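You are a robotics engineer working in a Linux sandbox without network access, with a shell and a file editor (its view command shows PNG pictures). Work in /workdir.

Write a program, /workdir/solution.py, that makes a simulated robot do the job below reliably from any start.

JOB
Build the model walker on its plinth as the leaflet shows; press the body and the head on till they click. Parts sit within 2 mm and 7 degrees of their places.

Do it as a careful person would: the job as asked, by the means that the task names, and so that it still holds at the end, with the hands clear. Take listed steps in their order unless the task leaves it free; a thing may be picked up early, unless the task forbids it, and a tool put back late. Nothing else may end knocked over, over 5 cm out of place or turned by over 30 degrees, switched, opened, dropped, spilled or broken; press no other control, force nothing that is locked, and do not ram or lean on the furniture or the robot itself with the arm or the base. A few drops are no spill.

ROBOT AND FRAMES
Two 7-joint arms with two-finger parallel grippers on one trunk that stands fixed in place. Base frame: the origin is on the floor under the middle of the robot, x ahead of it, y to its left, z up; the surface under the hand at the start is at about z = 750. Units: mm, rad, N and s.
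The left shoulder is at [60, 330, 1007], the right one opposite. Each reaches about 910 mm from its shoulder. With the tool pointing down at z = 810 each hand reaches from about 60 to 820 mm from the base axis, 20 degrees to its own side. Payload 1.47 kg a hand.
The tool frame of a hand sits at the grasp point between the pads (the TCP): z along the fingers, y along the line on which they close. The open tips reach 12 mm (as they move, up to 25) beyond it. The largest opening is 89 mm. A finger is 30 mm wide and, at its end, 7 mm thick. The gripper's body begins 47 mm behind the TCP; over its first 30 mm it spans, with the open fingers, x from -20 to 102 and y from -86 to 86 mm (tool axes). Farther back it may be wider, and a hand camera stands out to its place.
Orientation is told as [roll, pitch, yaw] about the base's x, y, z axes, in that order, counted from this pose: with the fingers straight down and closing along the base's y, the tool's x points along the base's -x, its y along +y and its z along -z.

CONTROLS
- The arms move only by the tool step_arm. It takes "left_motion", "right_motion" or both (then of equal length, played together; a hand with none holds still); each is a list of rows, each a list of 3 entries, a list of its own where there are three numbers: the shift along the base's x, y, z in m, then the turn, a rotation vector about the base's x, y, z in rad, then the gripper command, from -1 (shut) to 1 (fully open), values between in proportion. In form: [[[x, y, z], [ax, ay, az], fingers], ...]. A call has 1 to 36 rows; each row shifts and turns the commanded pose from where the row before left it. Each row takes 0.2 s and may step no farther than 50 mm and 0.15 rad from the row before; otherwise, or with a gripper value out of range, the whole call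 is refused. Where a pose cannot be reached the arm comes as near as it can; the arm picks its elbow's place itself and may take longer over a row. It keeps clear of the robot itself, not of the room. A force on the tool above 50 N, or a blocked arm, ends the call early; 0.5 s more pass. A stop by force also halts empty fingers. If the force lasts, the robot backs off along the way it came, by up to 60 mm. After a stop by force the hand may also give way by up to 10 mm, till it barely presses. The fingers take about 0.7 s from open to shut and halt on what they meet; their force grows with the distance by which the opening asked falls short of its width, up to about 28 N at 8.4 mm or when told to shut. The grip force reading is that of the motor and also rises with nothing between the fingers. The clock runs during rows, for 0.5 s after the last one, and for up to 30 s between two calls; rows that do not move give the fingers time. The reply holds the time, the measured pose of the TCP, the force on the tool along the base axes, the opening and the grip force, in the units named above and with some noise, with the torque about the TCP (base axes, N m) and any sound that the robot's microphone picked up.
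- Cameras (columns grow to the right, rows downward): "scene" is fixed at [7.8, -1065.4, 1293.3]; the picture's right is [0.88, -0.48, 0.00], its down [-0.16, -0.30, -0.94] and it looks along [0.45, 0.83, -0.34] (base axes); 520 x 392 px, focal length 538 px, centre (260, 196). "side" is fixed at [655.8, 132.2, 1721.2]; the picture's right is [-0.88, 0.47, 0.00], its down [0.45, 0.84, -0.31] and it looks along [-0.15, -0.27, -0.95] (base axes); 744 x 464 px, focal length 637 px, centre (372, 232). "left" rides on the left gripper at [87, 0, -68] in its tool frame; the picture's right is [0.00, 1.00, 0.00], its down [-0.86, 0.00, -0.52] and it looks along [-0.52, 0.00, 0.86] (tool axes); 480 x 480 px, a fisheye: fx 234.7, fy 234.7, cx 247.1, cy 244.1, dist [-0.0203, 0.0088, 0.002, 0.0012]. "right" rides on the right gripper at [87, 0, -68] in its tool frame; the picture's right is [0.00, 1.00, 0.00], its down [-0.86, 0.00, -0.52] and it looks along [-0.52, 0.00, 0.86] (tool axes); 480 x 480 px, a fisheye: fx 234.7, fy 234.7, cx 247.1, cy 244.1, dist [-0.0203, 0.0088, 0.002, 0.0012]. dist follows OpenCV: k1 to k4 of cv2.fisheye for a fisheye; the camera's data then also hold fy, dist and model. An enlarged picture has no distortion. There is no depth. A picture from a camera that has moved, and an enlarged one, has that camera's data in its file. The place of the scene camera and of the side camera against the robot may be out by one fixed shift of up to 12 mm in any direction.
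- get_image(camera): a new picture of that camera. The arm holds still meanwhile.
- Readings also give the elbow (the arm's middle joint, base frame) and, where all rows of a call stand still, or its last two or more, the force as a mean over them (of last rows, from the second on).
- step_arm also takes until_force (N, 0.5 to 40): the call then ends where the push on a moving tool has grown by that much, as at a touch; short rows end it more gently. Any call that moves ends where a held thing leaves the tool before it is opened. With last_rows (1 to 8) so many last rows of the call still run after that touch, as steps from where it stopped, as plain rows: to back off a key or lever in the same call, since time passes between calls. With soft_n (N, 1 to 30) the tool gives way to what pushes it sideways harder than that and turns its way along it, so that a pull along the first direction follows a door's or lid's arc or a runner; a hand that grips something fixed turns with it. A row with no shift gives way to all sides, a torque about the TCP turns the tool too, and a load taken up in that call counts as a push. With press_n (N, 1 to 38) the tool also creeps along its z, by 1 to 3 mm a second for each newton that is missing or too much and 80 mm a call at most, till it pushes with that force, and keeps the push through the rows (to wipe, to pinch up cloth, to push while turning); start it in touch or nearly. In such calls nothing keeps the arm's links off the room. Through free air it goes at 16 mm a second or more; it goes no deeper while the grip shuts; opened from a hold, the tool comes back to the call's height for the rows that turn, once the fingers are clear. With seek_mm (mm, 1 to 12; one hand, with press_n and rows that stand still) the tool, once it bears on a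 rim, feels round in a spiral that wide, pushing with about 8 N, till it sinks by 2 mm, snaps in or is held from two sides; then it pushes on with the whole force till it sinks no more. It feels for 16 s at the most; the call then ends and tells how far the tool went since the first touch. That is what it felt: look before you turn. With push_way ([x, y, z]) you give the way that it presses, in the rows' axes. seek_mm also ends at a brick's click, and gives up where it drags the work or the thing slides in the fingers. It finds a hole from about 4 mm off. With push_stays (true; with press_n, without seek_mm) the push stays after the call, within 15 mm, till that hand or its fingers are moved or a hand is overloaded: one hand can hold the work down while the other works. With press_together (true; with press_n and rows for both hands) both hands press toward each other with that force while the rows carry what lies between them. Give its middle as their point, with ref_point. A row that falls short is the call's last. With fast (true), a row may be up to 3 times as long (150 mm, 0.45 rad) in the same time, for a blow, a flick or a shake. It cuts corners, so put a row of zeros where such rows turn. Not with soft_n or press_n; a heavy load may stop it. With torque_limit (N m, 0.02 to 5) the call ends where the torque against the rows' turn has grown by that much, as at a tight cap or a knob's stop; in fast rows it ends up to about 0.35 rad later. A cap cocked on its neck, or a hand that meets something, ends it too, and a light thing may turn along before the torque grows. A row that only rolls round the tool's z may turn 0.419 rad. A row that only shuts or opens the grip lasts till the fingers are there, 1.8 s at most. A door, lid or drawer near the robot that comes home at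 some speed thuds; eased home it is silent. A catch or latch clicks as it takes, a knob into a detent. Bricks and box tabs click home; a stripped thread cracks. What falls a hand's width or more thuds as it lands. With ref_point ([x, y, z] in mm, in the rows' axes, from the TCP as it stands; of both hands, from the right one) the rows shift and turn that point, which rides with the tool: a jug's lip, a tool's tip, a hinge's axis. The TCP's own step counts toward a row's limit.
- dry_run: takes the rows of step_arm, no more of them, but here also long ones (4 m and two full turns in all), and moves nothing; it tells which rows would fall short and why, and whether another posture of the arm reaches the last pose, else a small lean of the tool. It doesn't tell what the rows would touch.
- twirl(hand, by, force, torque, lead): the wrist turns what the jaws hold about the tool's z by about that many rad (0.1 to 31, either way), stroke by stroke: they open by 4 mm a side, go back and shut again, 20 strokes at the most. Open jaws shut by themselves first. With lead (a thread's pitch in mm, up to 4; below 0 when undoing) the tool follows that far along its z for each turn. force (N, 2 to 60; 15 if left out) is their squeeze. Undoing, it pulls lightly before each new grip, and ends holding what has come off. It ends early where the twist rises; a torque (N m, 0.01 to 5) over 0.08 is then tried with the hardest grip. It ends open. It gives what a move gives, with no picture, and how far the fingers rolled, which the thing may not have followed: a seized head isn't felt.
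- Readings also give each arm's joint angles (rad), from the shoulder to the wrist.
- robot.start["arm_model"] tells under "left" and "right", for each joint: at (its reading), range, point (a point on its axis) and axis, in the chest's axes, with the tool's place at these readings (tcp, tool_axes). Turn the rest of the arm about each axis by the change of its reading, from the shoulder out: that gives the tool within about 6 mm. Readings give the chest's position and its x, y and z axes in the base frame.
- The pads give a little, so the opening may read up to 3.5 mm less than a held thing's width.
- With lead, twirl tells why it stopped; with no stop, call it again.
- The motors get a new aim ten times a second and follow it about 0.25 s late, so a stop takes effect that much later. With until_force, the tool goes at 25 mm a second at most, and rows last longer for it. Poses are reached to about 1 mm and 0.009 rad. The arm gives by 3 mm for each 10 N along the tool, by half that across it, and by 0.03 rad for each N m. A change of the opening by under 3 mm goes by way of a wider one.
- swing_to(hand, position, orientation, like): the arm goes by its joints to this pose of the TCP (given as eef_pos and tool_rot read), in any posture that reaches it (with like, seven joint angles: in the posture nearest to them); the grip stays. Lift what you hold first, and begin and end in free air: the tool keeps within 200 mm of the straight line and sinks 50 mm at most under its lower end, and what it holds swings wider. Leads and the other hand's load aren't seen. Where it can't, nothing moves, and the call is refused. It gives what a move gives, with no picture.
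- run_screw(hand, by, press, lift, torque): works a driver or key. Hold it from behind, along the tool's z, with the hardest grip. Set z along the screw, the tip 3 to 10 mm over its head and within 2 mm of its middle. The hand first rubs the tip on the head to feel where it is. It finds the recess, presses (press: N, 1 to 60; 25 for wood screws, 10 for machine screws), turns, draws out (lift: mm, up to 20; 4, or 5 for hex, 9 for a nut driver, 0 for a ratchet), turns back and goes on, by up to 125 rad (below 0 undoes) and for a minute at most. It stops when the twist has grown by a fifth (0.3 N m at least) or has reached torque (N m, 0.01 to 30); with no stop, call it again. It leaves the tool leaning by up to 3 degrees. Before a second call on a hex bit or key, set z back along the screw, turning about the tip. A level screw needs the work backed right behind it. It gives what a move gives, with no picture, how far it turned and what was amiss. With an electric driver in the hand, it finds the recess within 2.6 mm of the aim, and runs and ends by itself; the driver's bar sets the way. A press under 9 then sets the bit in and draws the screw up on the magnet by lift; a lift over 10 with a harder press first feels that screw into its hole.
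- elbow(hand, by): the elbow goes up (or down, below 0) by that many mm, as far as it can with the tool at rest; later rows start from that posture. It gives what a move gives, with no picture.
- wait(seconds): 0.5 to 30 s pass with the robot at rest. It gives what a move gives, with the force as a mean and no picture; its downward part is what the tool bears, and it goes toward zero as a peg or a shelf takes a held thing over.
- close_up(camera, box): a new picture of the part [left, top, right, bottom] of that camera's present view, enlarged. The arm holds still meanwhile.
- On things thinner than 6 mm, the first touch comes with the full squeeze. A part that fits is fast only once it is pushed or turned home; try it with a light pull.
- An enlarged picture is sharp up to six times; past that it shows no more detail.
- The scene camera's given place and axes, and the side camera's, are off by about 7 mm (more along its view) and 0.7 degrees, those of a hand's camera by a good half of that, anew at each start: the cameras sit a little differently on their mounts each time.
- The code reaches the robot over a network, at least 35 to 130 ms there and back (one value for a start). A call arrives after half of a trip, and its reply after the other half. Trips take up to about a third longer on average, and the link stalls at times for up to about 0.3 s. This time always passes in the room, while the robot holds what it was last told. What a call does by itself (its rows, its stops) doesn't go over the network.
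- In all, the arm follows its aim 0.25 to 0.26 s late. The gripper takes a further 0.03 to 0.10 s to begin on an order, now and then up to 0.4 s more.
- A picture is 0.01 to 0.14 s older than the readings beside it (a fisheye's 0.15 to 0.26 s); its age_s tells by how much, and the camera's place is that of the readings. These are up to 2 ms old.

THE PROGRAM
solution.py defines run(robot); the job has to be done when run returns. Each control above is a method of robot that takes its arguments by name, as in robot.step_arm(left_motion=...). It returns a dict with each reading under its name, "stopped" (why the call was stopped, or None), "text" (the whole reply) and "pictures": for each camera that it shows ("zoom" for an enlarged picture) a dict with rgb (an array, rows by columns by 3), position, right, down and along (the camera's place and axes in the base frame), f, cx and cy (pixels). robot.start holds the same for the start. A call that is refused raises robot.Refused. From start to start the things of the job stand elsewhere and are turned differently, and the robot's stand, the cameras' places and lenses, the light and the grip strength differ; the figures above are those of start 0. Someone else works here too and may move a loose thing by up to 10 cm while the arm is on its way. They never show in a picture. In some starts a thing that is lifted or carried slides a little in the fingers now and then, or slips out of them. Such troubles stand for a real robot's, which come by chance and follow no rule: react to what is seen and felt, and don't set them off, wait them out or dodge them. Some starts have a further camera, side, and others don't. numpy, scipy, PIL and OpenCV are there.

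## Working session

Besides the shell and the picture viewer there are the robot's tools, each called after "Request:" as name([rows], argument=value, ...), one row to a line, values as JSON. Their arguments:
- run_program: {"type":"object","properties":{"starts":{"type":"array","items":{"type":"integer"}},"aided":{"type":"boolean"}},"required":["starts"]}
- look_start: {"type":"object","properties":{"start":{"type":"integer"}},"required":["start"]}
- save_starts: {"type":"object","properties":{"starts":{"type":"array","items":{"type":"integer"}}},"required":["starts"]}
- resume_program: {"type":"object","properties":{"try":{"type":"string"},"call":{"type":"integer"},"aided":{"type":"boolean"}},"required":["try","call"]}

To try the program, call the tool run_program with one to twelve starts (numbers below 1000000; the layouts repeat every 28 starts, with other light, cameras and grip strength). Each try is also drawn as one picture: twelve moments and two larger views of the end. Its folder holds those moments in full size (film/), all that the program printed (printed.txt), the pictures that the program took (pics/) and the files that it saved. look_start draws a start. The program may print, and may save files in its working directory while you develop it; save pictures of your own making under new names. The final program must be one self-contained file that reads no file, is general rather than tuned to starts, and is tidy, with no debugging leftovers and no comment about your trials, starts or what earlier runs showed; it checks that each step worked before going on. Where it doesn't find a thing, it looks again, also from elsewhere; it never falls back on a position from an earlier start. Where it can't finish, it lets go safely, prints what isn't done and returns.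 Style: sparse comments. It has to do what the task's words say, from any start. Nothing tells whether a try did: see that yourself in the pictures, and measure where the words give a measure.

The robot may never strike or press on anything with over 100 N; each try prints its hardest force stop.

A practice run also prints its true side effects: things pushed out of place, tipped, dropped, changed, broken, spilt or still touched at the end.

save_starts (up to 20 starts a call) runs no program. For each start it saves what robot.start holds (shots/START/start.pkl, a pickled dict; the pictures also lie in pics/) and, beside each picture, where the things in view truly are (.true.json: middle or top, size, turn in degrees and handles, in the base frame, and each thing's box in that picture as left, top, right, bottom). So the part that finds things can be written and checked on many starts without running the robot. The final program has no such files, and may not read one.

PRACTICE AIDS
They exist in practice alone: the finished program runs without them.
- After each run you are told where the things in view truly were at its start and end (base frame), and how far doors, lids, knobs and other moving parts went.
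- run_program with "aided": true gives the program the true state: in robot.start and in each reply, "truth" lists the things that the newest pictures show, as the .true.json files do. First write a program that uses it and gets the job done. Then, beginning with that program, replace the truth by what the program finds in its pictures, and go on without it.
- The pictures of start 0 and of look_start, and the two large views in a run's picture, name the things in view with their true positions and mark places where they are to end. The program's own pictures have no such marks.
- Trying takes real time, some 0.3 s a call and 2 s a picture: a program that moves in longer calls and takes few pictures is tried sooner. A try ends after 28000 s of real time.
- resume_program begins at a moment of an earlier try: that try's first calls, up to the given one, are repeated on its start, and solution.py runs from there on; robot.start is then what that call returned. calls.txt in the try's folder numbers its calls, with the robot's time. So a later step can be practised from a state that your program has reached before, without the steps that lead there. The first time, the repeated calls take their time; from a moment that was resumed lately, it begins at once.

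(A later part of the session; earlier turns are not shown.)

```bash
cd /workdir; cat src/a_geom.py src/b_parts.py src/c_arm.py
```

```text
"""Builds the model walker on its plinth. Units: mm, rad, N. Poses are 4x4 matrices."""
import collections
import contextlib
import functools
import itertools
import math

import cv2
import numpy as np
from scipy.ndimage import map_coordinates
from scipy.spatial import ConvexHull, cKDTree
from scipy.spatial.transform import Rotation

# ---------------------------------------------------------------- geometry

X, Y, Z = np.eye(3)


def unit(v):
    v = np.asarray(v, float)
    return v / np.maximum(np.linalg.norm(v, axis=-1, keepdims=True), 1e-12)


def rot(v):
    return cv2.Rodrigues(np.asarray(v, float))[0]


def rotvec(R):
    return Rotation.from_matrix(R[:3, :3]).as_rotvec()


def pose(p=(0, 0, 0), R=np.eye(3)):
    T = np.eye(4)
    T[:3, :3], T[:3, 3] = R, p
    return T


def inv(T):
    return pose(-T[:3, :3].T @ T[:3, 3], T[:3, :3].T)


def apply(T, points):
    return np.asarray(points) @ T[:3, :3].T + T[:3, 3]


def shifted(T, d):
    return pose(T[:3, 3] + d, T[:3, :3])


def turned(T, w, about):
    R = rot(w)
    return pose(about + R @ (T[:3, 3] - about), R @ T[:3, :3])


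def gap(A, B, point=(0, 0, 0)):
    """Distance (at a point of the body) and angle between two poses."""
    cos = (np.trace(A[:3, :3].T @ B[:3, :3]) - 1) / 2
    return np.linalg.norm(apply(A, point) - apply(B, point)), math.acos(min(1, max(-1, cos)))


def angle(a, b):
    return math.acos(min(1, max(-1, float(unit(a) @ unit(b)))))


def tilt(T):
    return angle(T[:3, 2], Z)


def heading(T):
    return math.atan2(T[1, 0] - T[0, 1], T[0, 0] + T[1, 1])


def wrap(a):
    return (a + math.pi) % (2 * math.pi) - math.pi


def arc(a, b):
    """The shortest rotation that takes direction a to b."""
    axis = np.cross(a, b)
    if np.linalg.norm(axis) < 1e-6:
        axis = np.cross(a, X if abs(unit(a)[0]) < .9 else Y)
    return rot(unit(axis) * angle(a, b))


def middle_of(points):
    points = np.reshape(points, (-1, 3))
    return (points.min(0) + points.max(0)) / 2


def sphere(n):
    k = np.arange(n) + .5
    z, a = 1 - 2 * k / n, k * math.pi * (3 - 5 ** .5)
    return np.c_[np.sqrt(1 - z * z) * np.cos(a), np.sqrt(1 - z * z) * np.sin(a), z]


def box(x, y, z, r=0):
    """Corners of a box given by its three ranges (a number: symmetric), rounded by r."""
    spans = np.array([(-s, s) if np.isscalar(s) else s for s in (x, y, z)], float)
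    if not r:
        return np.array(list(itertools.product(*spans)))
    octant = unit([d for d in itertools.product(range(3), repeat=3) if sum(d) == 2])
    middle, half = spans.mean(1), np.abs(np.diff(spans)[:, 0]) / 2 - r
    return np.vstack([middle + np.array(s) * (half + r * octant)
                      for s in itertools.product((-1, 1), repeat=3)])


def disc(axis, centre, radius, n=16):
    a = np.arange(n) * 2 * math.pi / n
    return np.roll(np.c_[0 * a, np.cos(a), np.sin(a)], axis, 1) * radius * 1.01 + centre


def rod(axis, centre, radius, span):
    return np.vstack([disc(axis, np.add(centre, np.eye(3)[axis] * s), radius) for s in span])


def peg(x, y, z0, z1, chamfer, inset):
    return np.vstack([box(x, y, (z0, z1 - chamfer)), box(x - inset, y - inset, (z1, z1))])


YELLOW, TEAL, RED, GREY, CLAY, WHITE, WOOD, PLAIN, STEEL = range(9)


class Shape:
    """A union of coloured convex solids, each given by its corner points."""

    def __init__(self, solids, step=1.5):
        self.colours, self.step = np.array([c for c, _ in solids] + [-1]), step
        self.solids = [np.asarray(v, float) for _, v in solids]
        self.corners = np.vstack(self.solids)
        self.centre = middle_of(self.corners)
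        self.radius = np.linalg.norm(self.corners - self.centre, axis=1).max()
        self.hull = self.corners[ConvexHull(self.corners).vertices]
        self.planes, self.facets, edges = [], [], []
        for k, verts in enumerate(self.solids):
            hull = ConvexHull(verts)
            eq = hull.equations
            self.planes.append(eq[np.unique(eq.round(4), axis=0, return_index=True)[1]])
            self.facets += [(verts[tri], e[:3]) for tri, e in zip(hull.simplices, eq)]
            for i, (tri, around) in enumerate(zip(hull.simplices, hull.neighbors)):
                for m, j in enumerate(around):
                    if j > i and eq[i, :3] @ eq[j, :3] < .9999:
                        a, b = verts[np.delete(tri, m)]
                        length = np.linalg.norm(b - a)
                        n = int(length / step + .5)
                        edges += [np.r_[a + (b - a) * (s + .5) / n, (b - a) / length, eq[i, :3], eq[j, :3], k]
                                  for s in range(n)]
        self.edges = np.array(edges)
        limit = np.array([.87 if len(v) <= 20 else .62 for v in self.solids])[self.edges[:, 12].astype(int)]
        self.sharp = (self.edges[:, 6:9] * self.edges[:, 9:12]).sum(1) < limit
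        self.balls = np.array([np.r_[v.mean(0), np.linalg.norm(v - v.mean(0), axis=1).max()]
                               for v in self.solids])

    def cloud(self):
        return np.vstack([self.edges[::2, :3], self.surface(2.5 * self.step)])

    def mass_centre(self):
        return np.average(self.balls[:, :3], 0, [ConvexHull(v).volume for v in self.solids])

    def cast(self, origin, rays):
        """For unit rays from one origin: how far off the first solid is, and its number (-1: none)."""
        depth, first = np.full(len(rays), np.inf), np.full(len(rays), -1)
        to = self.balls[:, :3] - origin
        near = (to ** 2).sum(1) - (rays @ to.T) ** 2 < self.balls[:, 3] ** 2
        for k in np.flatnonzero(near.any(0)):
            i = np.flatnonzero(near[:, k])
            normals, offsets = self.planes[k][:, :3], self.planes[k][:, 3]
            slope = normals @ rays[i].T + 1e-12
            t = -(normals @ origin + offsets)[:, None] / slope
            enter = np.where(slope < 0, t, 0).max(0)
            hit = (enter < np.where(slope > 0, t, np.inf).min(0)) & (enter < depth[i])
            depth[i[hit]], first[i[hit]] = enter[hit], k
        return depth, first

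    def distance(self, points):
        """About how far points are from the shape; below zero inside."""
        return np.min([(p[:, :3] @ points.T + p[:, 3:]).max(0) for p in self.planes], axis=0)

    def surface(self, step):
        """Points spread over the outer surface."""
        rng = np.random.default_rng(0)
        corners, normals = (np.array(v) for v in zip(*self.facets))
        area = np.linalg.norm(np.cross(corners[:, 1] - corners[:, 0], corners[:, 2] - corners[:, 0]), axis=1) / 2
        i = np.searchsorted(np.cumsum(area), np.arange(step ** 2 / 2, area.sum() - 1e-6, step ** 2))
        points = np.einsum('nk,nkd->nd', rng.dirichlet((1, 1, 1), len(i)), corners[i])
        return points[self.distance(points + .05 * normals[i]) > 0]


# ---------------------------------------------------------------- the parts
# Each part's origin is the middle of its underside; its front faces -y.

def socket(x, y, at=(0, 0, 0)):
    return PLAIN, box(x, y, (-.05, 1)) + at


def arm_solids(side):
    return [(TEAL, box(9, 12, (28.6, 50.6), 1.7)),
            (GREY, box(5.7, 5.8, (14, 30))),
            (YELLOW, box(9, (-20.1, 11), (0, 15.4), 1.4)),
            (GREY, peg(4, 4, 8.5, 20.1, 2, 1.5)[:, ::-1] * (side, 1, 1) + (0, 0, 39.6)),
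            (PLAIN, box((-side * 9.3, -side * 8), 10.1, (40.7, 46.6)))]


SHAPES = dict(
    plinth=Shape([(GREY, box(58, 42, (0, 18), 1)),
                  (CLAY, box(55, 39, (17, 18.1))),
                  *[(GREY, peg(5, 8, 17.5, 28.1, 2, 1.5) + (x, 0, 0)) for x in (-15, 15)],
                  (TEAL, box((36, 52), (14, 30), (17, 32.2), .9)),
                  (RED, box((-52, -38), (18, 32), (17, 28.2), .9)),
                  (PLAIN, box(28, (-42.3, -41), (4.1, 14.5)))], 2.5),
    leg=Shape([(YELLOW, box(11.5, (-14, 16), (0, 13.8))),
               (GREY, np.vstack([box(11.5, (-14, -14), (0, 13.5)), box(11.5, (-26.2, -26.2), (0, 4))])),
               (YELLOW, box(8.5, (-10, 9), (13, 36.1), 1.3)),
               (TEAL, box(5.4, (-10.7, -9), (18.3, 33.9))),
               (GREY, rod(0, (0, -1.1, 39), 6.45, (-10, 10))),
               (GREY, box(7, 8.1, (42.2, 58.3), .9)),
               (GREY, peg(4.5, 4.5, 58, 67.4, 2, 1.5)),
               socket(5.2, 8.2)]),
    hip=Shape([(GREY, box(24.5, 13, (0, 17.9))),
               (GREY, rod(2, (0, 0, 0), 12.1, (17.5, 21.05))),
               (GREY, peg(6, 6, 20.5, 31.1, 2, 1.5)),
               (RED, np.vstack([box(8, (-17, -12.5), (10, 17)), box(3.7, (-17, -12.5), (.1, .1))])),
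               socket(4.7, 4.7, (-15, 0, 0)), socket(4.7, 4.7, (15, 0, 0))]),
    body=Shape([(YELLOW, box(25, 17, (0, 42))),
                (GREY, rod(2, (0, -1, 0), 9, (41.5, 44.2))),
                (GREY, peg(4.5, 4.5, 44, 52.3, 2, 1.5) + (0, -1, 0)),
                (TEAL, np.vstack([box(23.1, (-17, -17), (10, 41.2)), box(18.1, (-24.1, -24.1), (18, 35.2))])),
                (GREY, np.vstack([box(7, (20.8, 23.8), (8, 31.2)), box(5, (21.6, 23), (34.2, 34.2))])),
                (GREY, box(1.8, (16.5, 21.3), (8, 34.2))),
                (PLAIN, box(25.05, (-5.2, 3.2), (26.3, 34.7))),
                (PLAIN, box(22, (-17.3, -16), (2.5, 8.1))),
                socket(6.1, 6.1, (0, -1, 0))]),
    engine=Shape([(RED, box(17, 10.5, (0, 34.1))),
                  *[(GREY, rod(2, (x, 2.5, 0), r, span)) for x in (-9, 9)
                    for r, span in ((3.9, (33.5, 44.7)), (4.76, (44.7, 47.2)))],
                  (PLAIN, box(3.3, (-10.55, -7.7), (-.05, 28.5))),
                  (PLAIN, box(7.35, (-7.7, -4.1), (-.05, 1))),
                  *[(GREY, box(12, (9.5, 10.9), (z - 1.3, z + 1.3))) for z in (8.3, 13.3, 18.3, 23.3)]]),
    claw=Shape(arm_solids(1) + [
        (GREY, np.vstack([box((3 * s, 9 * s), (-19.5, -29.2), (1.3, 13.4)),
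                          box((3 * s, 3.1 * s), (-37.2, -37.2), (1.3, 13.4))])) for s in (-1, 1)]),
    drill=Shape(arm_solids(-1) + [
        (STEEL, np.vstack([disc(1, (0, -20.1, 7.4), 8.1), disc(1, (0, -40.3, 7.4), .4)]))]),
    head=Shape([(YELLOW, box(11.9, 11.4, (0, 16.2))),
                (YELLOW, np.vstack([box(12.1, 11.6, (16.2, 16.2)), box(8, 8, (21.3, 21.3))])),
                (GREY, box(9.9, (-12.2, -10), (7.4, 13.6))),
                (TEAL, box(8.45, (-12.8, -10), (8.9, 12.4))),
                socket(4.6, 4.6, (0, -.5, 0))], 1),
    board=Shape([(WHITE, box(240, 130, (0, 9)))], 8),
    leaflet=Shape([(WHITE, np.vstack([box(210, (0, 2), (0, 0)), box(210, (134, 136), (265, 265))]))], 8),
    stand=Shape([(WHITE, np.vstack([box(212, (-5, 193), (0, 0)), box(212, (129, 140), (267, 267))]))], 5))

# The leaflet's steps: a part's place on the plinth, its way in and how long that is, where it
# waits before it lines up, and the numbers of the parts that carry it (the plinth is 0).
Step = collections.namedtuple('Step', 'kind place way travel aside parents clicks')
STEPS = [Step('plinth', (0, 0, 0), -Z, 0, 0, (), False),
         Step('leg', (-15, 0, 18), -Z, 10, 0, (0,), False),
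         Step('leg', (15, 0, 18), -Z, 10, 2 * X, (0,), False),
         Step('hip', (0, 0, 76.3), -Z, 9, 0, (1, 2), False),
         Step('body', (0, 1, 97.35), -Z, 10, 0, (3,), True),
         Step('engine', (0, 29.2, 103.35), -Z, 28, 3 * Y, (4,), False),
         Step('claw', (-34, 0, 88.25), X, 11, -2 * X, (4,), False),
         Step('drill', (34, 0, 88.25), -X, 11, 2 * X, (4,), False),
         Step('head', (0, .5, 141.55), -Z, 8, 0, (4,), True)]

PARTS = dict.fromkeys(step.kind for step in STEPS[1:])
ARMS = (6, 7)


# ---------------------------------------------------------------- arms

DOWN = np.diag([-1., 1., -1.])
WIDEST = 89
TOUCH = 5           # N
STRETCH = 636       # the longest usable span from shoulder to wrist


class Trouble(Exception):
    """A step did not work; it is tried afresh."""


class NoWay(Trouble):
    """An arm cannot get to a pose."""


def tip_reach(width):
    """How far the finger tips stand beyond the TCP at an opening."""
    return math.sqrt(55 ** 2 - (width / 2 - 9.5) ** 2) - 30.5


@functools.lru_cache(256)
def hand_boxes(width, squeeze=None):
    """Boxes (low and high corners, tool frame) round a gripper that closes from width to squeeze."""
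    inner, outer = (squeeze or width) / 2, width / 2
    front, back = max(tip_reach(2 * inner), tip_reach(width)), tip_reach(width)
    finger = [[(-15.5, inner, back - 40), (15.5, outer + 7.5, front)],
              [(-8, inner + 7, back - 45), (8, outer + 13.5, front - 9)],
              [(-16, inner, back - 62), (16, outer + 28, front - 40)],
              [(-16, 0, back - 90), (16, outer + 42, front - 62)]]
    body = [[(-24, -52, -77), (24, 52, -47)], [(-42, -57, -190), (42, 57, -75)],
            [(-56, -21, -123), (-28, 21, -80)], [(30, -15, -143), (93, 15, -82)],
            [(67, -20, -108), (113, 20, -57)], [(-65, -65, -310), (65, 65, -190)]]
    return np.sort(np.concatenate([finger, np.multiply(finger, (1, -1, 1)), body]), axis=1)


def box_corners(boxes):
    return boxes[:, box((0, 1), (0, 1), (0, 1)).astype(int), range(3)].reshape(-1, 3)


def box_distances(boxes, points):
    """For each box, about how near the nearest of the points is."""
    return np.max([np.maximum(boxes[:, :1, k] - points[:, k], points[:, k] - boxes[:, 1:, k])
                   for k in range(3)], axis=0).min(1)


class Link:
    """The line to the robot; keeps the latest readings and what was heard."""

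    def __init__(self, robot):
        self.robot, self.reading, self.heard = robot, robot.start, []

    def call(self, control, **args):
        try:
            reply = getattr(self.robot, control)(**args)
        except self.robot.Refused as refusal:
            raise NoWay(f'{control} was refused: {refusal}') from None
        if 'left_eef_pos' in reply:
            self.reading = reply
        if reply.get('heard'):
            self.heard.append(str(reply['heard']))
        return reply


class Arm:
    def __init__(self, link, name):
        self.link, self.name = link, name
        start = link.robot.start
        model = start['arm_model'][name]
        chest = pose(start['chest position'], np.array(start['chest axes']).T)
        self.axes, self.points = np.array(model['axis']) @ chest[:3, :3].T, apply(chest, model['point'])
        self.zero, self.limits = np.array(model['at']), np.array(model['range'])
        self.tool = chest @ pose(model['tcp'], np.array(model['tool_axes']).T)
        self.shoulder = self.points[0]
        self.side = np.sign(self.shoulder[1])
        self.fingers = 1.

    def read(self, what):
        return np.array(self.link.reading[f'{self.name}_{what}'])

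    @property
    def pose(self):
        return pose(self.read('eef_pos'), Rotation.from_euler('xyz', self.read('tool_rot')).as_matrix() @ DOWN)

    @property
    def opening(self):
        return float(np.clip(self.read('opening'), 0, WIDEST))

    def forward(self, joints):
        """The tool's pose at these joint angles, with each joint's axis and place."""
        R, p, axes, points = np.eye(3), np.zeros(3), [], []
        for axis, point, turn in zip(self.axes, self.points, joints - self.zero):
            axes.append(R @ axis)
            points.append(R @ point + p)
            R = R @ rot(axis * turn)
            p = points[-1] - R @ point
        return pose(p, R) @ self.tool, np.array(axes), np.array(points)

    def solve(self, T, seed=None, spare=.2):
        """Joint angles, elbow up, that bring the tool to T; None where it is out of reach."""
        flange = apply(T, (0, 0, -247)) - self.shoulder
        if not 200 < np.linalg.norm(flange) < STRETCH + 76 or (flange + self.shoulder)[1] * self.side < -220:
            return None
        if seed is None:
            q = np.array([math.atan2(flange[1], flange[0]) * self.axes[0, 2], .2, 0, 1.5, 0, 1.3, 0])
            now, axes, _ = self.forward(q)
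            q[6] = rotvec(arc(T[:3, 2], now[:3, 2]) @ T[:3, :3] @ now[:3, :3].T) @ axes[6]
        else:
            q = np.array(seed)
        free = [0, 1, 3, 4, 5, 6]
        for _ in range(25):
            now, axes, points = self.forward(q)
            miss = np.r_[(T[:3, 3] - now[:3, 3]) / 300, rotvec(T[:3, :3] @ now[:3, :3].T)]
            if np.abs(miss).max() < 1e-3:
                break
            J = np.c_[np.cross(axes, now[:3, 3] - points) / 300, axes][free]
            step = np.linalg.solve(J @ J.T + 1e-3 * np.eye(6), J @ miss)
            q[free] += step / max(1, np.abs(step).max() / .5)
        else:
            return None
        if seed is None:
            q[6] = wrap(q[6])
        inside = (q > self.limits[:, 0] + spare).all() and (q < self.limits[:, 1] - spare).all()
        easy = np.linalg.norm(points[4] - self.shoulder) < STRETCH and q[0] < 1.15 and q[3] < 2.7 and abs(q[4]) < 2.2
        return q if inside and easy else None

    def swing(self, joints, splits=2):
        """Goes to these joint angles; in halves, if the robot finds no way at once."""
        T = self.forward(joints)[0]
        try:
            reply = self.link.call('swing_to', hand=self.name, position=T[:3, 3].tolist(), like=joints.tolist(),
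                                   orientation=Rotation.from_matrix(T[:3, :3] @ DOWN).as_euler('xyz').tolist())
        except NoWay:
            if not splits:
                raise
            self.swing((self.read('joint angles') + joints) / 2, splits - 1)
            self.swing(joints, splits - 1)
        else:
            if reply['stopped']:
                raise Trouble(f'the swing was stopped: {reply["stopped"]}')

    def step(self, shift, turn=np.zeros(3), speed=100, rest=1, **feel):
        """Shifts and turns the tool evenly; tells whether it was stopped on the way."""
        n = int(max(1, np.ceil(np.linalg.norm(shift) / (speed / 5)), np.ceil(np.linalg.norm(turn) / .1)))
        rows = [[(np.asarray(shift) / n / 1000).tolist(), (turn / n).tolist(), self.fingers]] * n
        rows += [[[0, 0, 0], [0, 0, 0], self.fingers]] * rest
        for i in range(0, len(rows), 36):
            if self.link.call('step_arm', **{f'{self.name}_motion': rows[i:i + 36]}, **feel)['stopped']:
                return True
        return False

    def move(self, T, **how):
        now = self.pose
        return self.step(T[:3, 3] - now[:3, 3], rotvec(T[:3, :3] @ now[:3, :3].T), **how)

    def probe(self, T, speed, force=TOUCH):
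        """Goes towards a pose until the same touch is felt twice."""
        for _ in range(5):
            before = self.pose
            if not self.move(T, speed=speed, until_force=force) or gap(before, self.pose)[0] < 1.5:
                return

    def press(self, way, depth, force):
        """Pushes on by some depth, or up to a force, and takes the push off again."""
        before = self.pose
        if not self.step(way * depth, speed=6, until_force=force):
            self.step(way * ((self.pose - before)[:3, 3] @ way - depth), speed=10)

    def grip(self, width):
        fingers = float(np.clip(2 * width / WIDEST - 1, -1, 1))
        if fingers != self.fingers:
            self.fingers = fingers
            self.step(np.zeros(3), rest=0)
```

```bash
cd /workdir; cat src/h_room.py src/i_plan.py src/j_hand.py
```

```text
# ---------------------------------------------------------------- the table and what is on it

TABLE_HEIGHT = 750
CELL = 4
MAP = np.stack(np.meshgrid(np.arange(260, 960, CELL), np.arange(-640, 640, CELL), [0.], indexing='ij'), -1)[:, :, 0]


def balance_colours(view):
    """Takes the camera's colour cast from the bare table top."""
    points = (MAP[18:120:2, 40:-40:2] + TABLE_HEIGHT * Z).reshape(-1, 3)
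    colours = view.colours(view.project(points[view.covers(points)][None]))[0]
    blue = colours[:, 2] / (colours[:, 0] + 1)
    wood = colours[np.abs(blue - np.percentile(blue, 35)) < .06]
    view.eye.balance = view.eye.balance * TABLE_COLOUR / np.median(wood, axis=0)


def from_above(view, height, others=()):
    """A view spread out on the map, and where it tells anything."""
    points = MAP + np.asarray(height)[..., None] * Z
    seen = unhidden(view, points.reshape(-1, 3), others).reshape(MAP.shape[:2])
    return view.colours(view.project(points)), seen


def find_sheet(kind, views, rim, edge_height, region=True):
    """Finds a white sheet in a region of the map by its rim, given as points with their inward directions."""
    slopes = []
    for view in views:
        colours, seen = from_above(view, TABLE_HEIGHT + edge_height)
        blue = cv2.GaussianBlur(np.log(colours[..., 2] + 10), (0, 0), .8)
        slopes.append(np.array(np.gradient(blue)) * (seen & region))
    slope = np.sum(slopes, axis=0)
    slope *= np.minimum(1, .15 / (np.linalg.norm(slope, axis=0) + 1e-6))
    best, n = (-np.inf, None), math.ceil(np.abs(rim[0]).max() * 1.2 / CELL)
    for yaw in np.radians(np.arange(-130, -50, 1.5)):
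        points, inward = (v @ rot(Z * yaw).T for v in rim)
        kernel = np.zeros((2, 2 * n + 1, 2 * n + 1), np.float32)
        kernel[:, *(points[:, :2] / CELL + n).round().astype(int).T] = inward[:, :2].T
        score = sum(cv2.filter2D(s.astype(np.float32), -1, k, borderType=cv2.BORDER_CONSTANT) for s, k in zip(slope, kernel))
        if score.max() > best[0]:
            best = score.max(), pose(MAP.reshape(-1, 3)[score.argmax()] + TABLE_HEIGHT * Z, rot(Z * yaw))
    shape = SHAPES[kind]
    level = anchor(shape, best[1], (30, 30, .5), (1e-3, 1e-3, .1))
    return Thing(kind, fit(shape, best[1], views, (16, 12, 8, 5, 4), prior=level)[0], views)


def rim_of(*sides):
    """Points along straight sides, with the direction to their left."""
    ends = np.array(sides, float)
    ends = np.concatenate([ends, np.zeros((len(ends), 2, 1))], 2)
    points = [np.linspace(a, b, int(np.linalg.norm(b - a) / CELL)) for a, b in ends]
    return np.vstack(points), np.vstack([np.tile(np.cross(Z, unit(b - a)), (len(p), 1)) for (a, b), p in zip(ends, points)])


BOARD_RIM = rim_of(*itertools.pairwise([(-240, -130), (240, -130), (240, 130), (-240, 130), (-240, -130)]))
LEAFLET_RIM = rim_of(*itertools.pairwise([(-210, 16), (-210, 0), (210, 0), (210, 16)]))


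class Room:
    """What is known to be on the table."""

    def __init__(self):
        self.table, self.board, self.leaflet, self.fixtures, self.bare = TABLE_HEIGHT, None, None, [], None
        self.loose, self.model = [], {}         # the model's parts go by the numbers of the leaflet's steps

    @property
    def things(self):
        return self.loose + list(self.model.values())

    def remove(self, thing):
        self.loose = [t for t in self.loose if t is not thing]
        self.model = {k: t for k, t in self.model.items() if t is not thing}

    def find_sheets(self, views):
        """Finds the board, the leaflet that stands behind it, and how far the table top goes."""
        self.board = find_sheet('board', views, BOARD_RIM, 9, MAP[..., 0] > 320)
        self.leaflet = find_sheet('leaflet', views, LEAFLET_RIM, 1, apply(inv(self.board.pose), MAP)[..., 1] > 136)
        self.table, self.fixtures = self.board.pose[2, 3], [self.board, Thing('stand', self.leaflet.pose)]
        bare = np.zeros(MAP.shape[:2], bool)
        for view in views:
            rgb, seen = from_above(view, self.table)
            bare |= seen & (colour_odds(rgb)[..., (WHITE, WOOD)].sum(-1) > .5)
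        bare = cv2.morphologyEx(np.pad(bare, 20).astype(np.uint8), cv2.MORPH_CLOSE, np.ones((35, 35)))
        self.bare = cv2.distanceTransform(bare, cv2.DIST_L2, 3)[20:-20, 20:-20] * CELL

    def besides(self, *things):
        return [t for t in self.things + [self.leaflet] if t not in things]

    def floor(self, points, margin=0):
        return self.table + 9 * (self.on_board(points) > -margin)

    def unrest(self, shape, T):
        """How far a pose would float above the floor, or (below zero) sink into it."""
        points = apply(T, shape.hull)
        return min(0, (points[:, 2] - self.floor(points, -4)).min()) + max(0, (points[:, 2] - self.floor(points, 4)).min())

    def likelihood(self, shape, T):
        off = self.unrest(shape, T)
        return np.interp(off, (-8, -2.5, 3, 10), (.5, 1, 1, .8))

    def clearance(self, tool, boxes, *skip):
        """How near some boxes that ride with a tool come to anything; 30 stands for more."""
        if not self.fixtures:
            return 30
        corners, back = apply(tool, box_corners(boxes)), inv(tool)
        least = min(30, (corners[:, 2] - self.floor(corners, 2)).min())
        for thing in self.things + self.fixtures:
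            if least > 0 and thing not in skip:
                T = back @ thing.pose
                near = box_distances(boxes, apply(T, thing.shape.centre[None])) < thing.shape.radius + least
                if thing in self.fixtures:
                    apart = thing.shape.distance(apply(inv(thing.pose), corners)).min()
                    least = min(least, apart, box_distances(boxes, apply(T, thing.shape.edges[:, :3])).min()) if apart < 70 else least
                elif near.any():
                    least = min(least, box_distances(boxes[near], apply(T, thing.shape.cloud)).min())
        return least

    def elbow_room(self, points, *skip):
        """How far places on the map are from things and from the table's rim."""
        room = map_coordinates(self.bare, ((points - MAP[0, 0]) / CELL)[:, :2].T, order=1)
        room = np.minimum(room, self.fixtures[1].shape.distance(apply(inv(self.leaflet.pose), points)))
        for thing in self.things:
            if thing not in skip:
                outline = apply(thing.pose, thing.shape.cloud[::8])[:, :2]
                room = np.minimum(room, cKDTree(outline).query(points[:, :2])[0])
        return room

    def on_board(self, points):
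        """How far inside the board's rim points are; below zero outside."""
        return ((240, 130) - np.abs(apply(inv(self.board.pose), points)[..., :2])).min(-1)

    def spots(self, views, known=(), colours=(YELLOW, TEAL, RED, GREY), size=8, rise=0):
        """Places where all views show colours that no known thing explains, the clearest first."""
        height, maps = self.floor(MAP) + 11 + rise, []
        for view in views:
            rgb, seen = from_above(view, height, [*known, self.leaflet])
            maps.append(np.where(seen, colour_odds(rgb)[..., colours].sum(-1), np.nan))
        count = np.isfinite(maps).sum(0)
        strength = np.nan_to_num(np.fmin.reduce(maps)) * np.where(count < len(views), .6, 1)
        for thing in known:
            near = np.linalg.norm(MAP[..., :2] - thing.centre[:2], axis=-1) < thing.shape.radius + 5
            strength[near] *= thing.shape.distance(apply(inv(thing.pose), MAP[near] + height[near][:, None] * Z)) > 4
        across, behind, _ = apply(inv(self.leaflet.pose), MAP).transpose(2, 0, 1)
        strength[(behind > 35) & (np.abs(across) < 210 + behind / 2)] = 0
        strength = np.subtract(*(k * cv2.GaussianBlur(strength.astype(np.float32), (0, 0), blur / CELL)
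                                 for k, blur in ((1, size), (.9, 5 * size))))
        peaks = (strength > .1) & (strength >= cv2.dilate(strength, np.ones((9, 9))))
        points = (MAP + (height + 6)[..., None] * Z)[peaks]
        remote = np.linalg.norm((points[:, :2] - (580, 0)) / (420, 560), axis=1)
        return points[np.argsort(-strength[peaks] * np.exp(-2 * remote ** 6))]


# ---------------------------------------------------------------- planning holds

PLAY = 10       # how much wider than a part the fingers open
HOVER = 70      # how far back the hand waits and looks
LIFT = (Z * 20, Z * 50)

Hold = collections.namedtuple('Hold', 'tool width flaw')
Plan = collections.namedtuple('Plan', 'cost hand hold goal final')


@functools.lru_cache(None)
def holds(kind):
    """Ways to hold a part between two facing sides, in families of one direction, each with its best first."""
    shape, families = SHAPES[kind], []
    points = shape.surface(1.3) - shape.mass_centre
    for axis, turn in itertools.product(range(3), np.arange(24) * math.pi / 12):
        R = rot(np.eye(3)[axis] * turn) @ np.roll(np.eye(3), axis - 1, 0)
        local, family = points @ R, []
        for across in range(-24, 25, 4):
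            strip = local[np.abs(local[:, 0] - across) < 18]
            for depth in (8, 11, 14, 18, 23, 29) if len(strip) else ():
                tip = strip[:, 2].min() + depth
                under = strip[strip[:, 2] < tip + 2]
                low, high = under[:, 1].min(), under[:, 1].max()
                pad = under[(np.abs(under[:, 0] - across) < 15) & (under[:, 2] < tip)]
                a, b = pad[pad[:, 1] < low + .9, ::2], pad[pad[:, 1] > high - .9, ::2]
                area, width = min(len(a), len(b)) * 1.3 ** 2, round(high - low, 1)
                if area < 20 or not 12 < width < WIDEST - PLAY or local[:, 2].min() < tip - 48:
                    continue
                first, last = np.maximum(a.min(0), b.min(0)), np.minimum(a.max(0), b.max(0))
                middle = (first + last) / 2
                if (last - first).min() > 3 and tip - first[1] > 4.5:
                    flaw = (25 / area + 3 / np.linalg.norm(last - first) + 2 / (tip - first[1])
                            + np.linalg.norm(middle) / 100 + abs(middle[0] - across) / 40)
                    family.append((flaw, shape.mass_centre + R @ (across, (low + high) / 2, tip - tip_reach(width)), width))
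        family.sort(key=lambda f: f[0])
        families += [[Hold(pose(p, R * flip), width, flaw) for flaw, p, width in family]
                     for flip in ((1, 1, 1), (-1, -1, 1)) if family]
    return families


@functools.lru_cache(None)
def rests(kind):
    """Poses in which a part lies firmly on a level floor at the origin, upright first."""
    shape, found = SHAPES[kind], [np.eye(4)]
    for plane in ConvexHull(shape.hull).equations if kind in PARTS else ():
        R = arc(plane[:3], -Z)
        T = pose(-plane[3] * Z - (R @ shape.mass_centre) * (1, 1, 0), R)
        points = apply(T, shape.hull)
        feet = points[points[:, 2] < .3, :2]
        if all(angle(T[2, :3], other[2, :3]) > .25 for other in found) and np.ptp(feet, axis=0).min() > 5:
            if ConvexHull(feet, qhull_options='QJ').equations[:, 2].max() < -.27 * apply(T, shape.mass_centre)[2]:
                found.append(T)
    return sorted(found, key=tilt)


def backed(tool, by):
    return shifted(tool, -by * tool[:3, 2])


def slant(tool):
    return angle(tool[:3, 2], -Z)


class Site:
    """A pose at which a part is taken or left, and the way by which it comes or goes in the hand."""

    def __init__(self, room, thing, T, path=LIFT, steepest=1.15, weight=.8):
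        self.room, self.thing, self.pose, self.path = room, thing, T, path
        self.steepest, self.weight, self.known = steepest, weight, {}

    def strain(self, hold):
        lean = slant(self.pose @ hold.tool)
        failures = sum(gap(hold.tool, old.tool)[1] < .2 for old in self.thing.failed)
        return self.weight * lean ** 2 + .4 * failures if lean < self.steepest else np.inf

    def stances(self, hold):
        tool = self.pose @ hold.tool
        return [tool] + [shifted(tool, d) for d in self.path] + [backed(tool, d) for d in (18, 40, HOVER)]

    def reaches(self, hand, hold):
        tool, *others = self.stances(hold)
        joints = hand.solve(tool)
        return joints is not None and all(hand.solve(others[k], joints) is not None for k in (len(self.path) - 1, -1))

    def tightness(self, hold):
        if id(hold) not in self.known:
            boxes, least = hand_boxes(hold.width + PLAY, hold.width), 30
            for tool in self.stances(hold):
                if least > 1.8:
                    least = min(least, self.room.clearance(tool, boxes, self.thing))
            self.known[id(hold)] = max(0, 6 - least) * .1 if least > 1.8 else np.inf
        return self.known[id(hold)]


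def best_hold(hands, sites, families, limit=np.inf):
    """The cheapest hand and hold that serve all sites, as (cost, hand, hold); None if there is none within a limit."""
    best = None
    for strain, k in sorted((sum(site.strain(family[0]) for site in sites), k) for k, family in enumerate(families)):
        family = families[k]
        if strain + family[0].flaw >= limit:
            continue
        able = [hand for hand in hands if all(site.reaches(hand, family[0]) for site in sites)]
        for hold in family if able else ():
            cost = strain + hold.flaw
            for site in sites:
                cost += site.tightness(hold) if cost < limit else 0
            if cost < limit:
                able.sort(key=lambda hand: np.linalg.norm(sites[0].pose[:3, 3] - hand.shoulder))
                for hand in able:
                    if all(site.reaches(hand, hold) for site in sites):
                        limit, best = cost, (cost, hand, hold)
                        break
    return best


def free_places(room, hands, thing, wish, space, reach=680):
    """Level places that both hands reach, with space round them, near a wished one."""
    points = MAP[::3, ::3].reshape(-1, 3)
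    span = np.max([np.linalg.norm((points - hand.shoulder)[:, :2], axis=1) for hand in hands], axis=0)
    points, span = points[span < reach], span[span < reach]
    points[:, 2] = room.floor(points)
    radius = np.linalg.norm(thing.shape.hull[:, :2], axis=1).max() if thing.kind == 'plinth' else thing.shape.radius
    gaps, rim = room.elbow_room(points, thing) - radius, room.on_board(points)
    cost = np.linalg.norm((points - wish)[:, :2], axis=1) / 300 + np.maximum(0, span - 620) / 40 + np.maximum(0, 480 - points[:, 0]) / 130 + np.maximum(0, 1 - gaps / space) * 2
    cost[(gaps < 8) | (np.abs(rim) < radius + 4) & (rim < 45)] = np.inf
    places = []
    while len(places) < 3 and np.isfinite(cost.min()):
        places.append(points[cost.argmin()])
        cost[np.linalg.norm(points - places[-1], axis=1) < 70] = np.inf
    return places


def set_downs(room, thing, places, poses=None, count=24):
    """Sites at which a part could be set down, upright ones first, each with a small cost."""
    for rest in poses or rests(thing.kind):
        for rank, place in enumerate(places):
            for turn in sorted(wrap(np.arange(count) * 2 * math.pi / count), key=abs):
                yaw = heading(thing.pose @ inv(rest)) + turn
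                yield Site(room, thing, pose(place, rot(Z * yaw)) @ rest), .1 * abs(turn) + .1 * rank


def plan_via(hands, start, stops, leads_on, limit=np.inf):
    """The cheapest move, within a limit, to one of some stops from which the part can go on."""
    best = None
    able = {hand: [family for family in holds(start.thing.kind) if best_hold([hand], (start,), [family])] for hand in hands}
    for site, extra in stops:
        for hand in hands:
            found = best_hold([hand], (start, site), able[hand], limit - extra - .2)
            if found and leads_on(site):
                best = Plan(found[0] + extra, *found[1:], site.pose, False)
                limit = best.cost
    return best


def plan_move(room, hands, thing, target):
    """The next move that brings a part towards its target: straight there, else upright, else to where it can be stood up."""
    start, (upright, *lying) = Site(room, thing, thing.pose), rests(thing.kind)

    def finish(site, limit=1.8):
        found = best_hold(hands, (site, target), holds(thing.kind), limit)
        return found and Plan(*found, target.pose, True)

    def stand_up(site, limit=np.inf):
        plan = plan_via(hands, site, set_downs(room, thing, places, [upright]), finish, limit - 1.2)
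        return plan and plan._replace(cost=plan.cost + 1.2)

    direct = finish(start, np.inf)
    if direct and direct.cost < 1.8:
        return direct
    places = free_places(room, hands, thing, (thing.centre + target.pose[:3, 3]) / 2, 90)
    plan = stand_up(start, direct.cost if direct else np.inf) or direct
    if not plan:
        plan = plan_via(hands, start, set_downs(room, thing, places[:2], lying, 8), functools.cache(stand_up))
        return plan and plan._replace(cost=plan.cost + 5)
    return plan


def plan_aside(room, hands, thing, places):
    """A move that leaves a thing at one of some places."""
    start, best = Site(room, thing, thing.pose), None
    for site, extra in set_downs(room, thing, places):
        extra = 4 * extra + tilt(site.pose)
        found = best_hold(hands, (start, site), holds(thing.kind), best.cost - extra if best else np.inf)
        if found:
            best = Plan(found[0] + extra, *found[1:], site.pose, False)
    return best


def plan_plinth(room, hands, plinth):
    """A move that leaves the plinth level and in reach of both hands; None if it already is."""
    middle = plinth.pose[:3, 3]
    rim = room.on_board(apply(plinth.pose, box(58, 42, 0)))
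    firm = tilt(plinth.pose) < .03 and (room.on_board(middle) > 28 or rim.max() < 0)
    span = max(np.linalg.norm((middle - hand.shoulder)[:2]) for hand in hands)
    if firm and span < 650 and room.elbow_room(middle[None], plinth)[0] > 65:
        return None
    return plan_aside(room, hands, plinth, free_places(room, hands, plinth, middle, 30, 640))


# ---------------------------------------------------------------- hands

# Where the left hand stands to look over the table, or to wait: x, y, z and yaw. The right one mirrors it.
STATIONS = [(560, 345, 1125, -1.57), (420, 260, 1090, -.9), (620, 290, 1080, -2.2)]
PARKED = (420, 500, 1090, -1.57)
HEADROOM = 88       # above the table, over any loose part


class Hand(Arm):
    def __init__(self, link, name, room):
        super().__init__(link, name)
        self.room, self.eye = room, Eye(self)
        self.load, self.hold = None, None
        self.rng = np.random.default_rng(0)

    def station(self, x, y, z, yaw):
        return pose((x, y * self.side, z), rot(Z * yaw * self.side) @ rot(-Y * .17) @ DOWN)

    def boxes(self):
        boxes = hand_boxes(round(self.opening))
        if self.load:
            corners = apply(inv(self.hold.tool), self.load.shape.hull)
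            boxes = np.vstack([boxes, [[corners.min(0), corners.max(0)]]])
        return boxes

    def check_load(self):
        """Keeps track of what is held; it is trouble if that has gone."""
        if self.load:
            self.load.pose = self.pose @ inv(self.hold.tool)
            if self.opening < min(9, self.hold.width - 5):
                kind, self.load = self.load.kind, None
                raise Trouble(f'the {kind} has left the fingers')

    def raised(self, T, rise):
        """Joint angles for a pose lifted, and drawn in as far as the reach demands."""
        inward = unit((self.shoulder - T[:3, 3]) * (1, 1, 0))
        return next((q for pull in range(0, 200, 20)
                     if (q := self.solve(shifted(T, rise * Z + pull * inward))) is not None), None)

    def route(self, T, narrow):
        """Joint angles to pass through on a clear way to a pose, which may be as tight as its ends for some distance."""
        ends, boxes = (self.pose, T), self.boxes()
        corners, spare = box_corners(boxes), [self.room.clearance(end, boxes) - 1.5 for end in ends]

        def clear(a, b):
            count = 3 + int(np.abs((b - a) * (40, 40, 30, 30, 15, 20, 8)).max())
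            for joints in np.linspace(a, b, count):
                tool = self.forward(joints)[0]
                away = [np.linalg.norm(apply(tool, corners) - apply(end, corners), axis=1).min() for end in ends]
                afar = min(np.linalg.norm((tool - end)[:2, 3]) for end in ends) > 60
                if afar and apply(tool, corners)[:, 2].min() < self.room.table + HEADROOM:
                    return False
                if self.room.clearance(tool, boxes) < min(22, *(s + .12 * max(0, d - narrow) for s, d in zip(spare, away))):
                    return False
            return True

        start, goal = self.read('joint angles'), self.solve(T)
        if goal is None:
            raise NoWay('a pose is out of reach')
        rises = (45, 90, 140, 200, 270)
        leaving, coming = ([q] + [via for rise in rises if (via := self.raised(end, rise)) is not None and clear(q, via)]
                           for q, end in zip((start, goal), ends))
        for i, j in sorted(itertools.product(range(len(leaving)), range(len(coming))), key=sum):
            if clear(leaving[i], coming[j]):
                return [leaving[i]] * (i > 0) + [coming[j]] * (j > 0) + [goal]
        return None

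    def back_out(self):
        """Leaves a tight place in a straight line, in the direction that gains the most room."""
        boxes, now = self.boxes(), self.pose

        def ease(way):
            rooms = [self.room.clearance(shifted(now, way * d), boxes) for d in (5, 12, 22, 35, 50)]
            return min(rooms) + .1 * sum(rooms)

        ways = [Z, -now[:3, 2], *unit(sphere(30)[:12]), unit((self.shoulder - now[:3, 3]) * (1, 1, 0))]
        self.probe(shifted(now, 50 * max(ways, key=ease)), 25)

    def travel(self, T):
        far, turn = gap(self.pose, T)
        if far < 3 and turn < .03:
            return
        try:
            way = self.route(T, 0) or self.route(T, 70)
            if not way:
                self.back_out()
                way = self.route(T, 0) or self.route(T, 70)
            if not way:
                raise NoWay('there is no clear way')
            for joints in way:
                self.swing(joints)
        finally:
            self.check_load()

    def settle(self, T, way):
        """Goes straight to a nearby pose. The joints move in small jumps, so it steers by the mean of several stops."""
        goal = self.pose[:3, 3]
        for n, short in enumerate((3, 2, 1, 0), 1):
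            now, before, goal = self.pose, goal, T[:3, 3] - short * way
            shift = goal - before + (before - now[:3, 3]) / n
            stopped = self.step(shift, rotvec(T[:3, :3] @ now[:3, :3].T) / n, speed=60, rest=2)
            self.check_load()
            if stopped:
                raise Trouble('the hand met something')

    def vantages(self, point, near, far, steep=.5, count=250):
        """Free poses from which the camera sees a point, each with the camera's place."""
        mount, boxes, rng = self.eye.mount, self.boxes(), self.rng
        corners = box_corners(boxes)
        for _ in range(count):
            R = rot(np.r_[rng.normal(0, .3, 2), 0]) @ rot(Z * rng.uniform(-math.pi, math.pi)) @ DOWN
            way = R @ mount[:3, :3] @ unit([rng.uniform(-.4, .4), rng.uniform(-.5, .05), 1])
            origin = point - way * rng.uniform(near, far)
            T = pose(origin - R @ mount[:3, 3], R)
            if (way[2] < -steep and apply(T, corners)[:, 2].min() > self.room.table + 125
                    and self.room.clearance(T, boxes) > 29 and self.solve(T) is not None):
                yield T, origin
```

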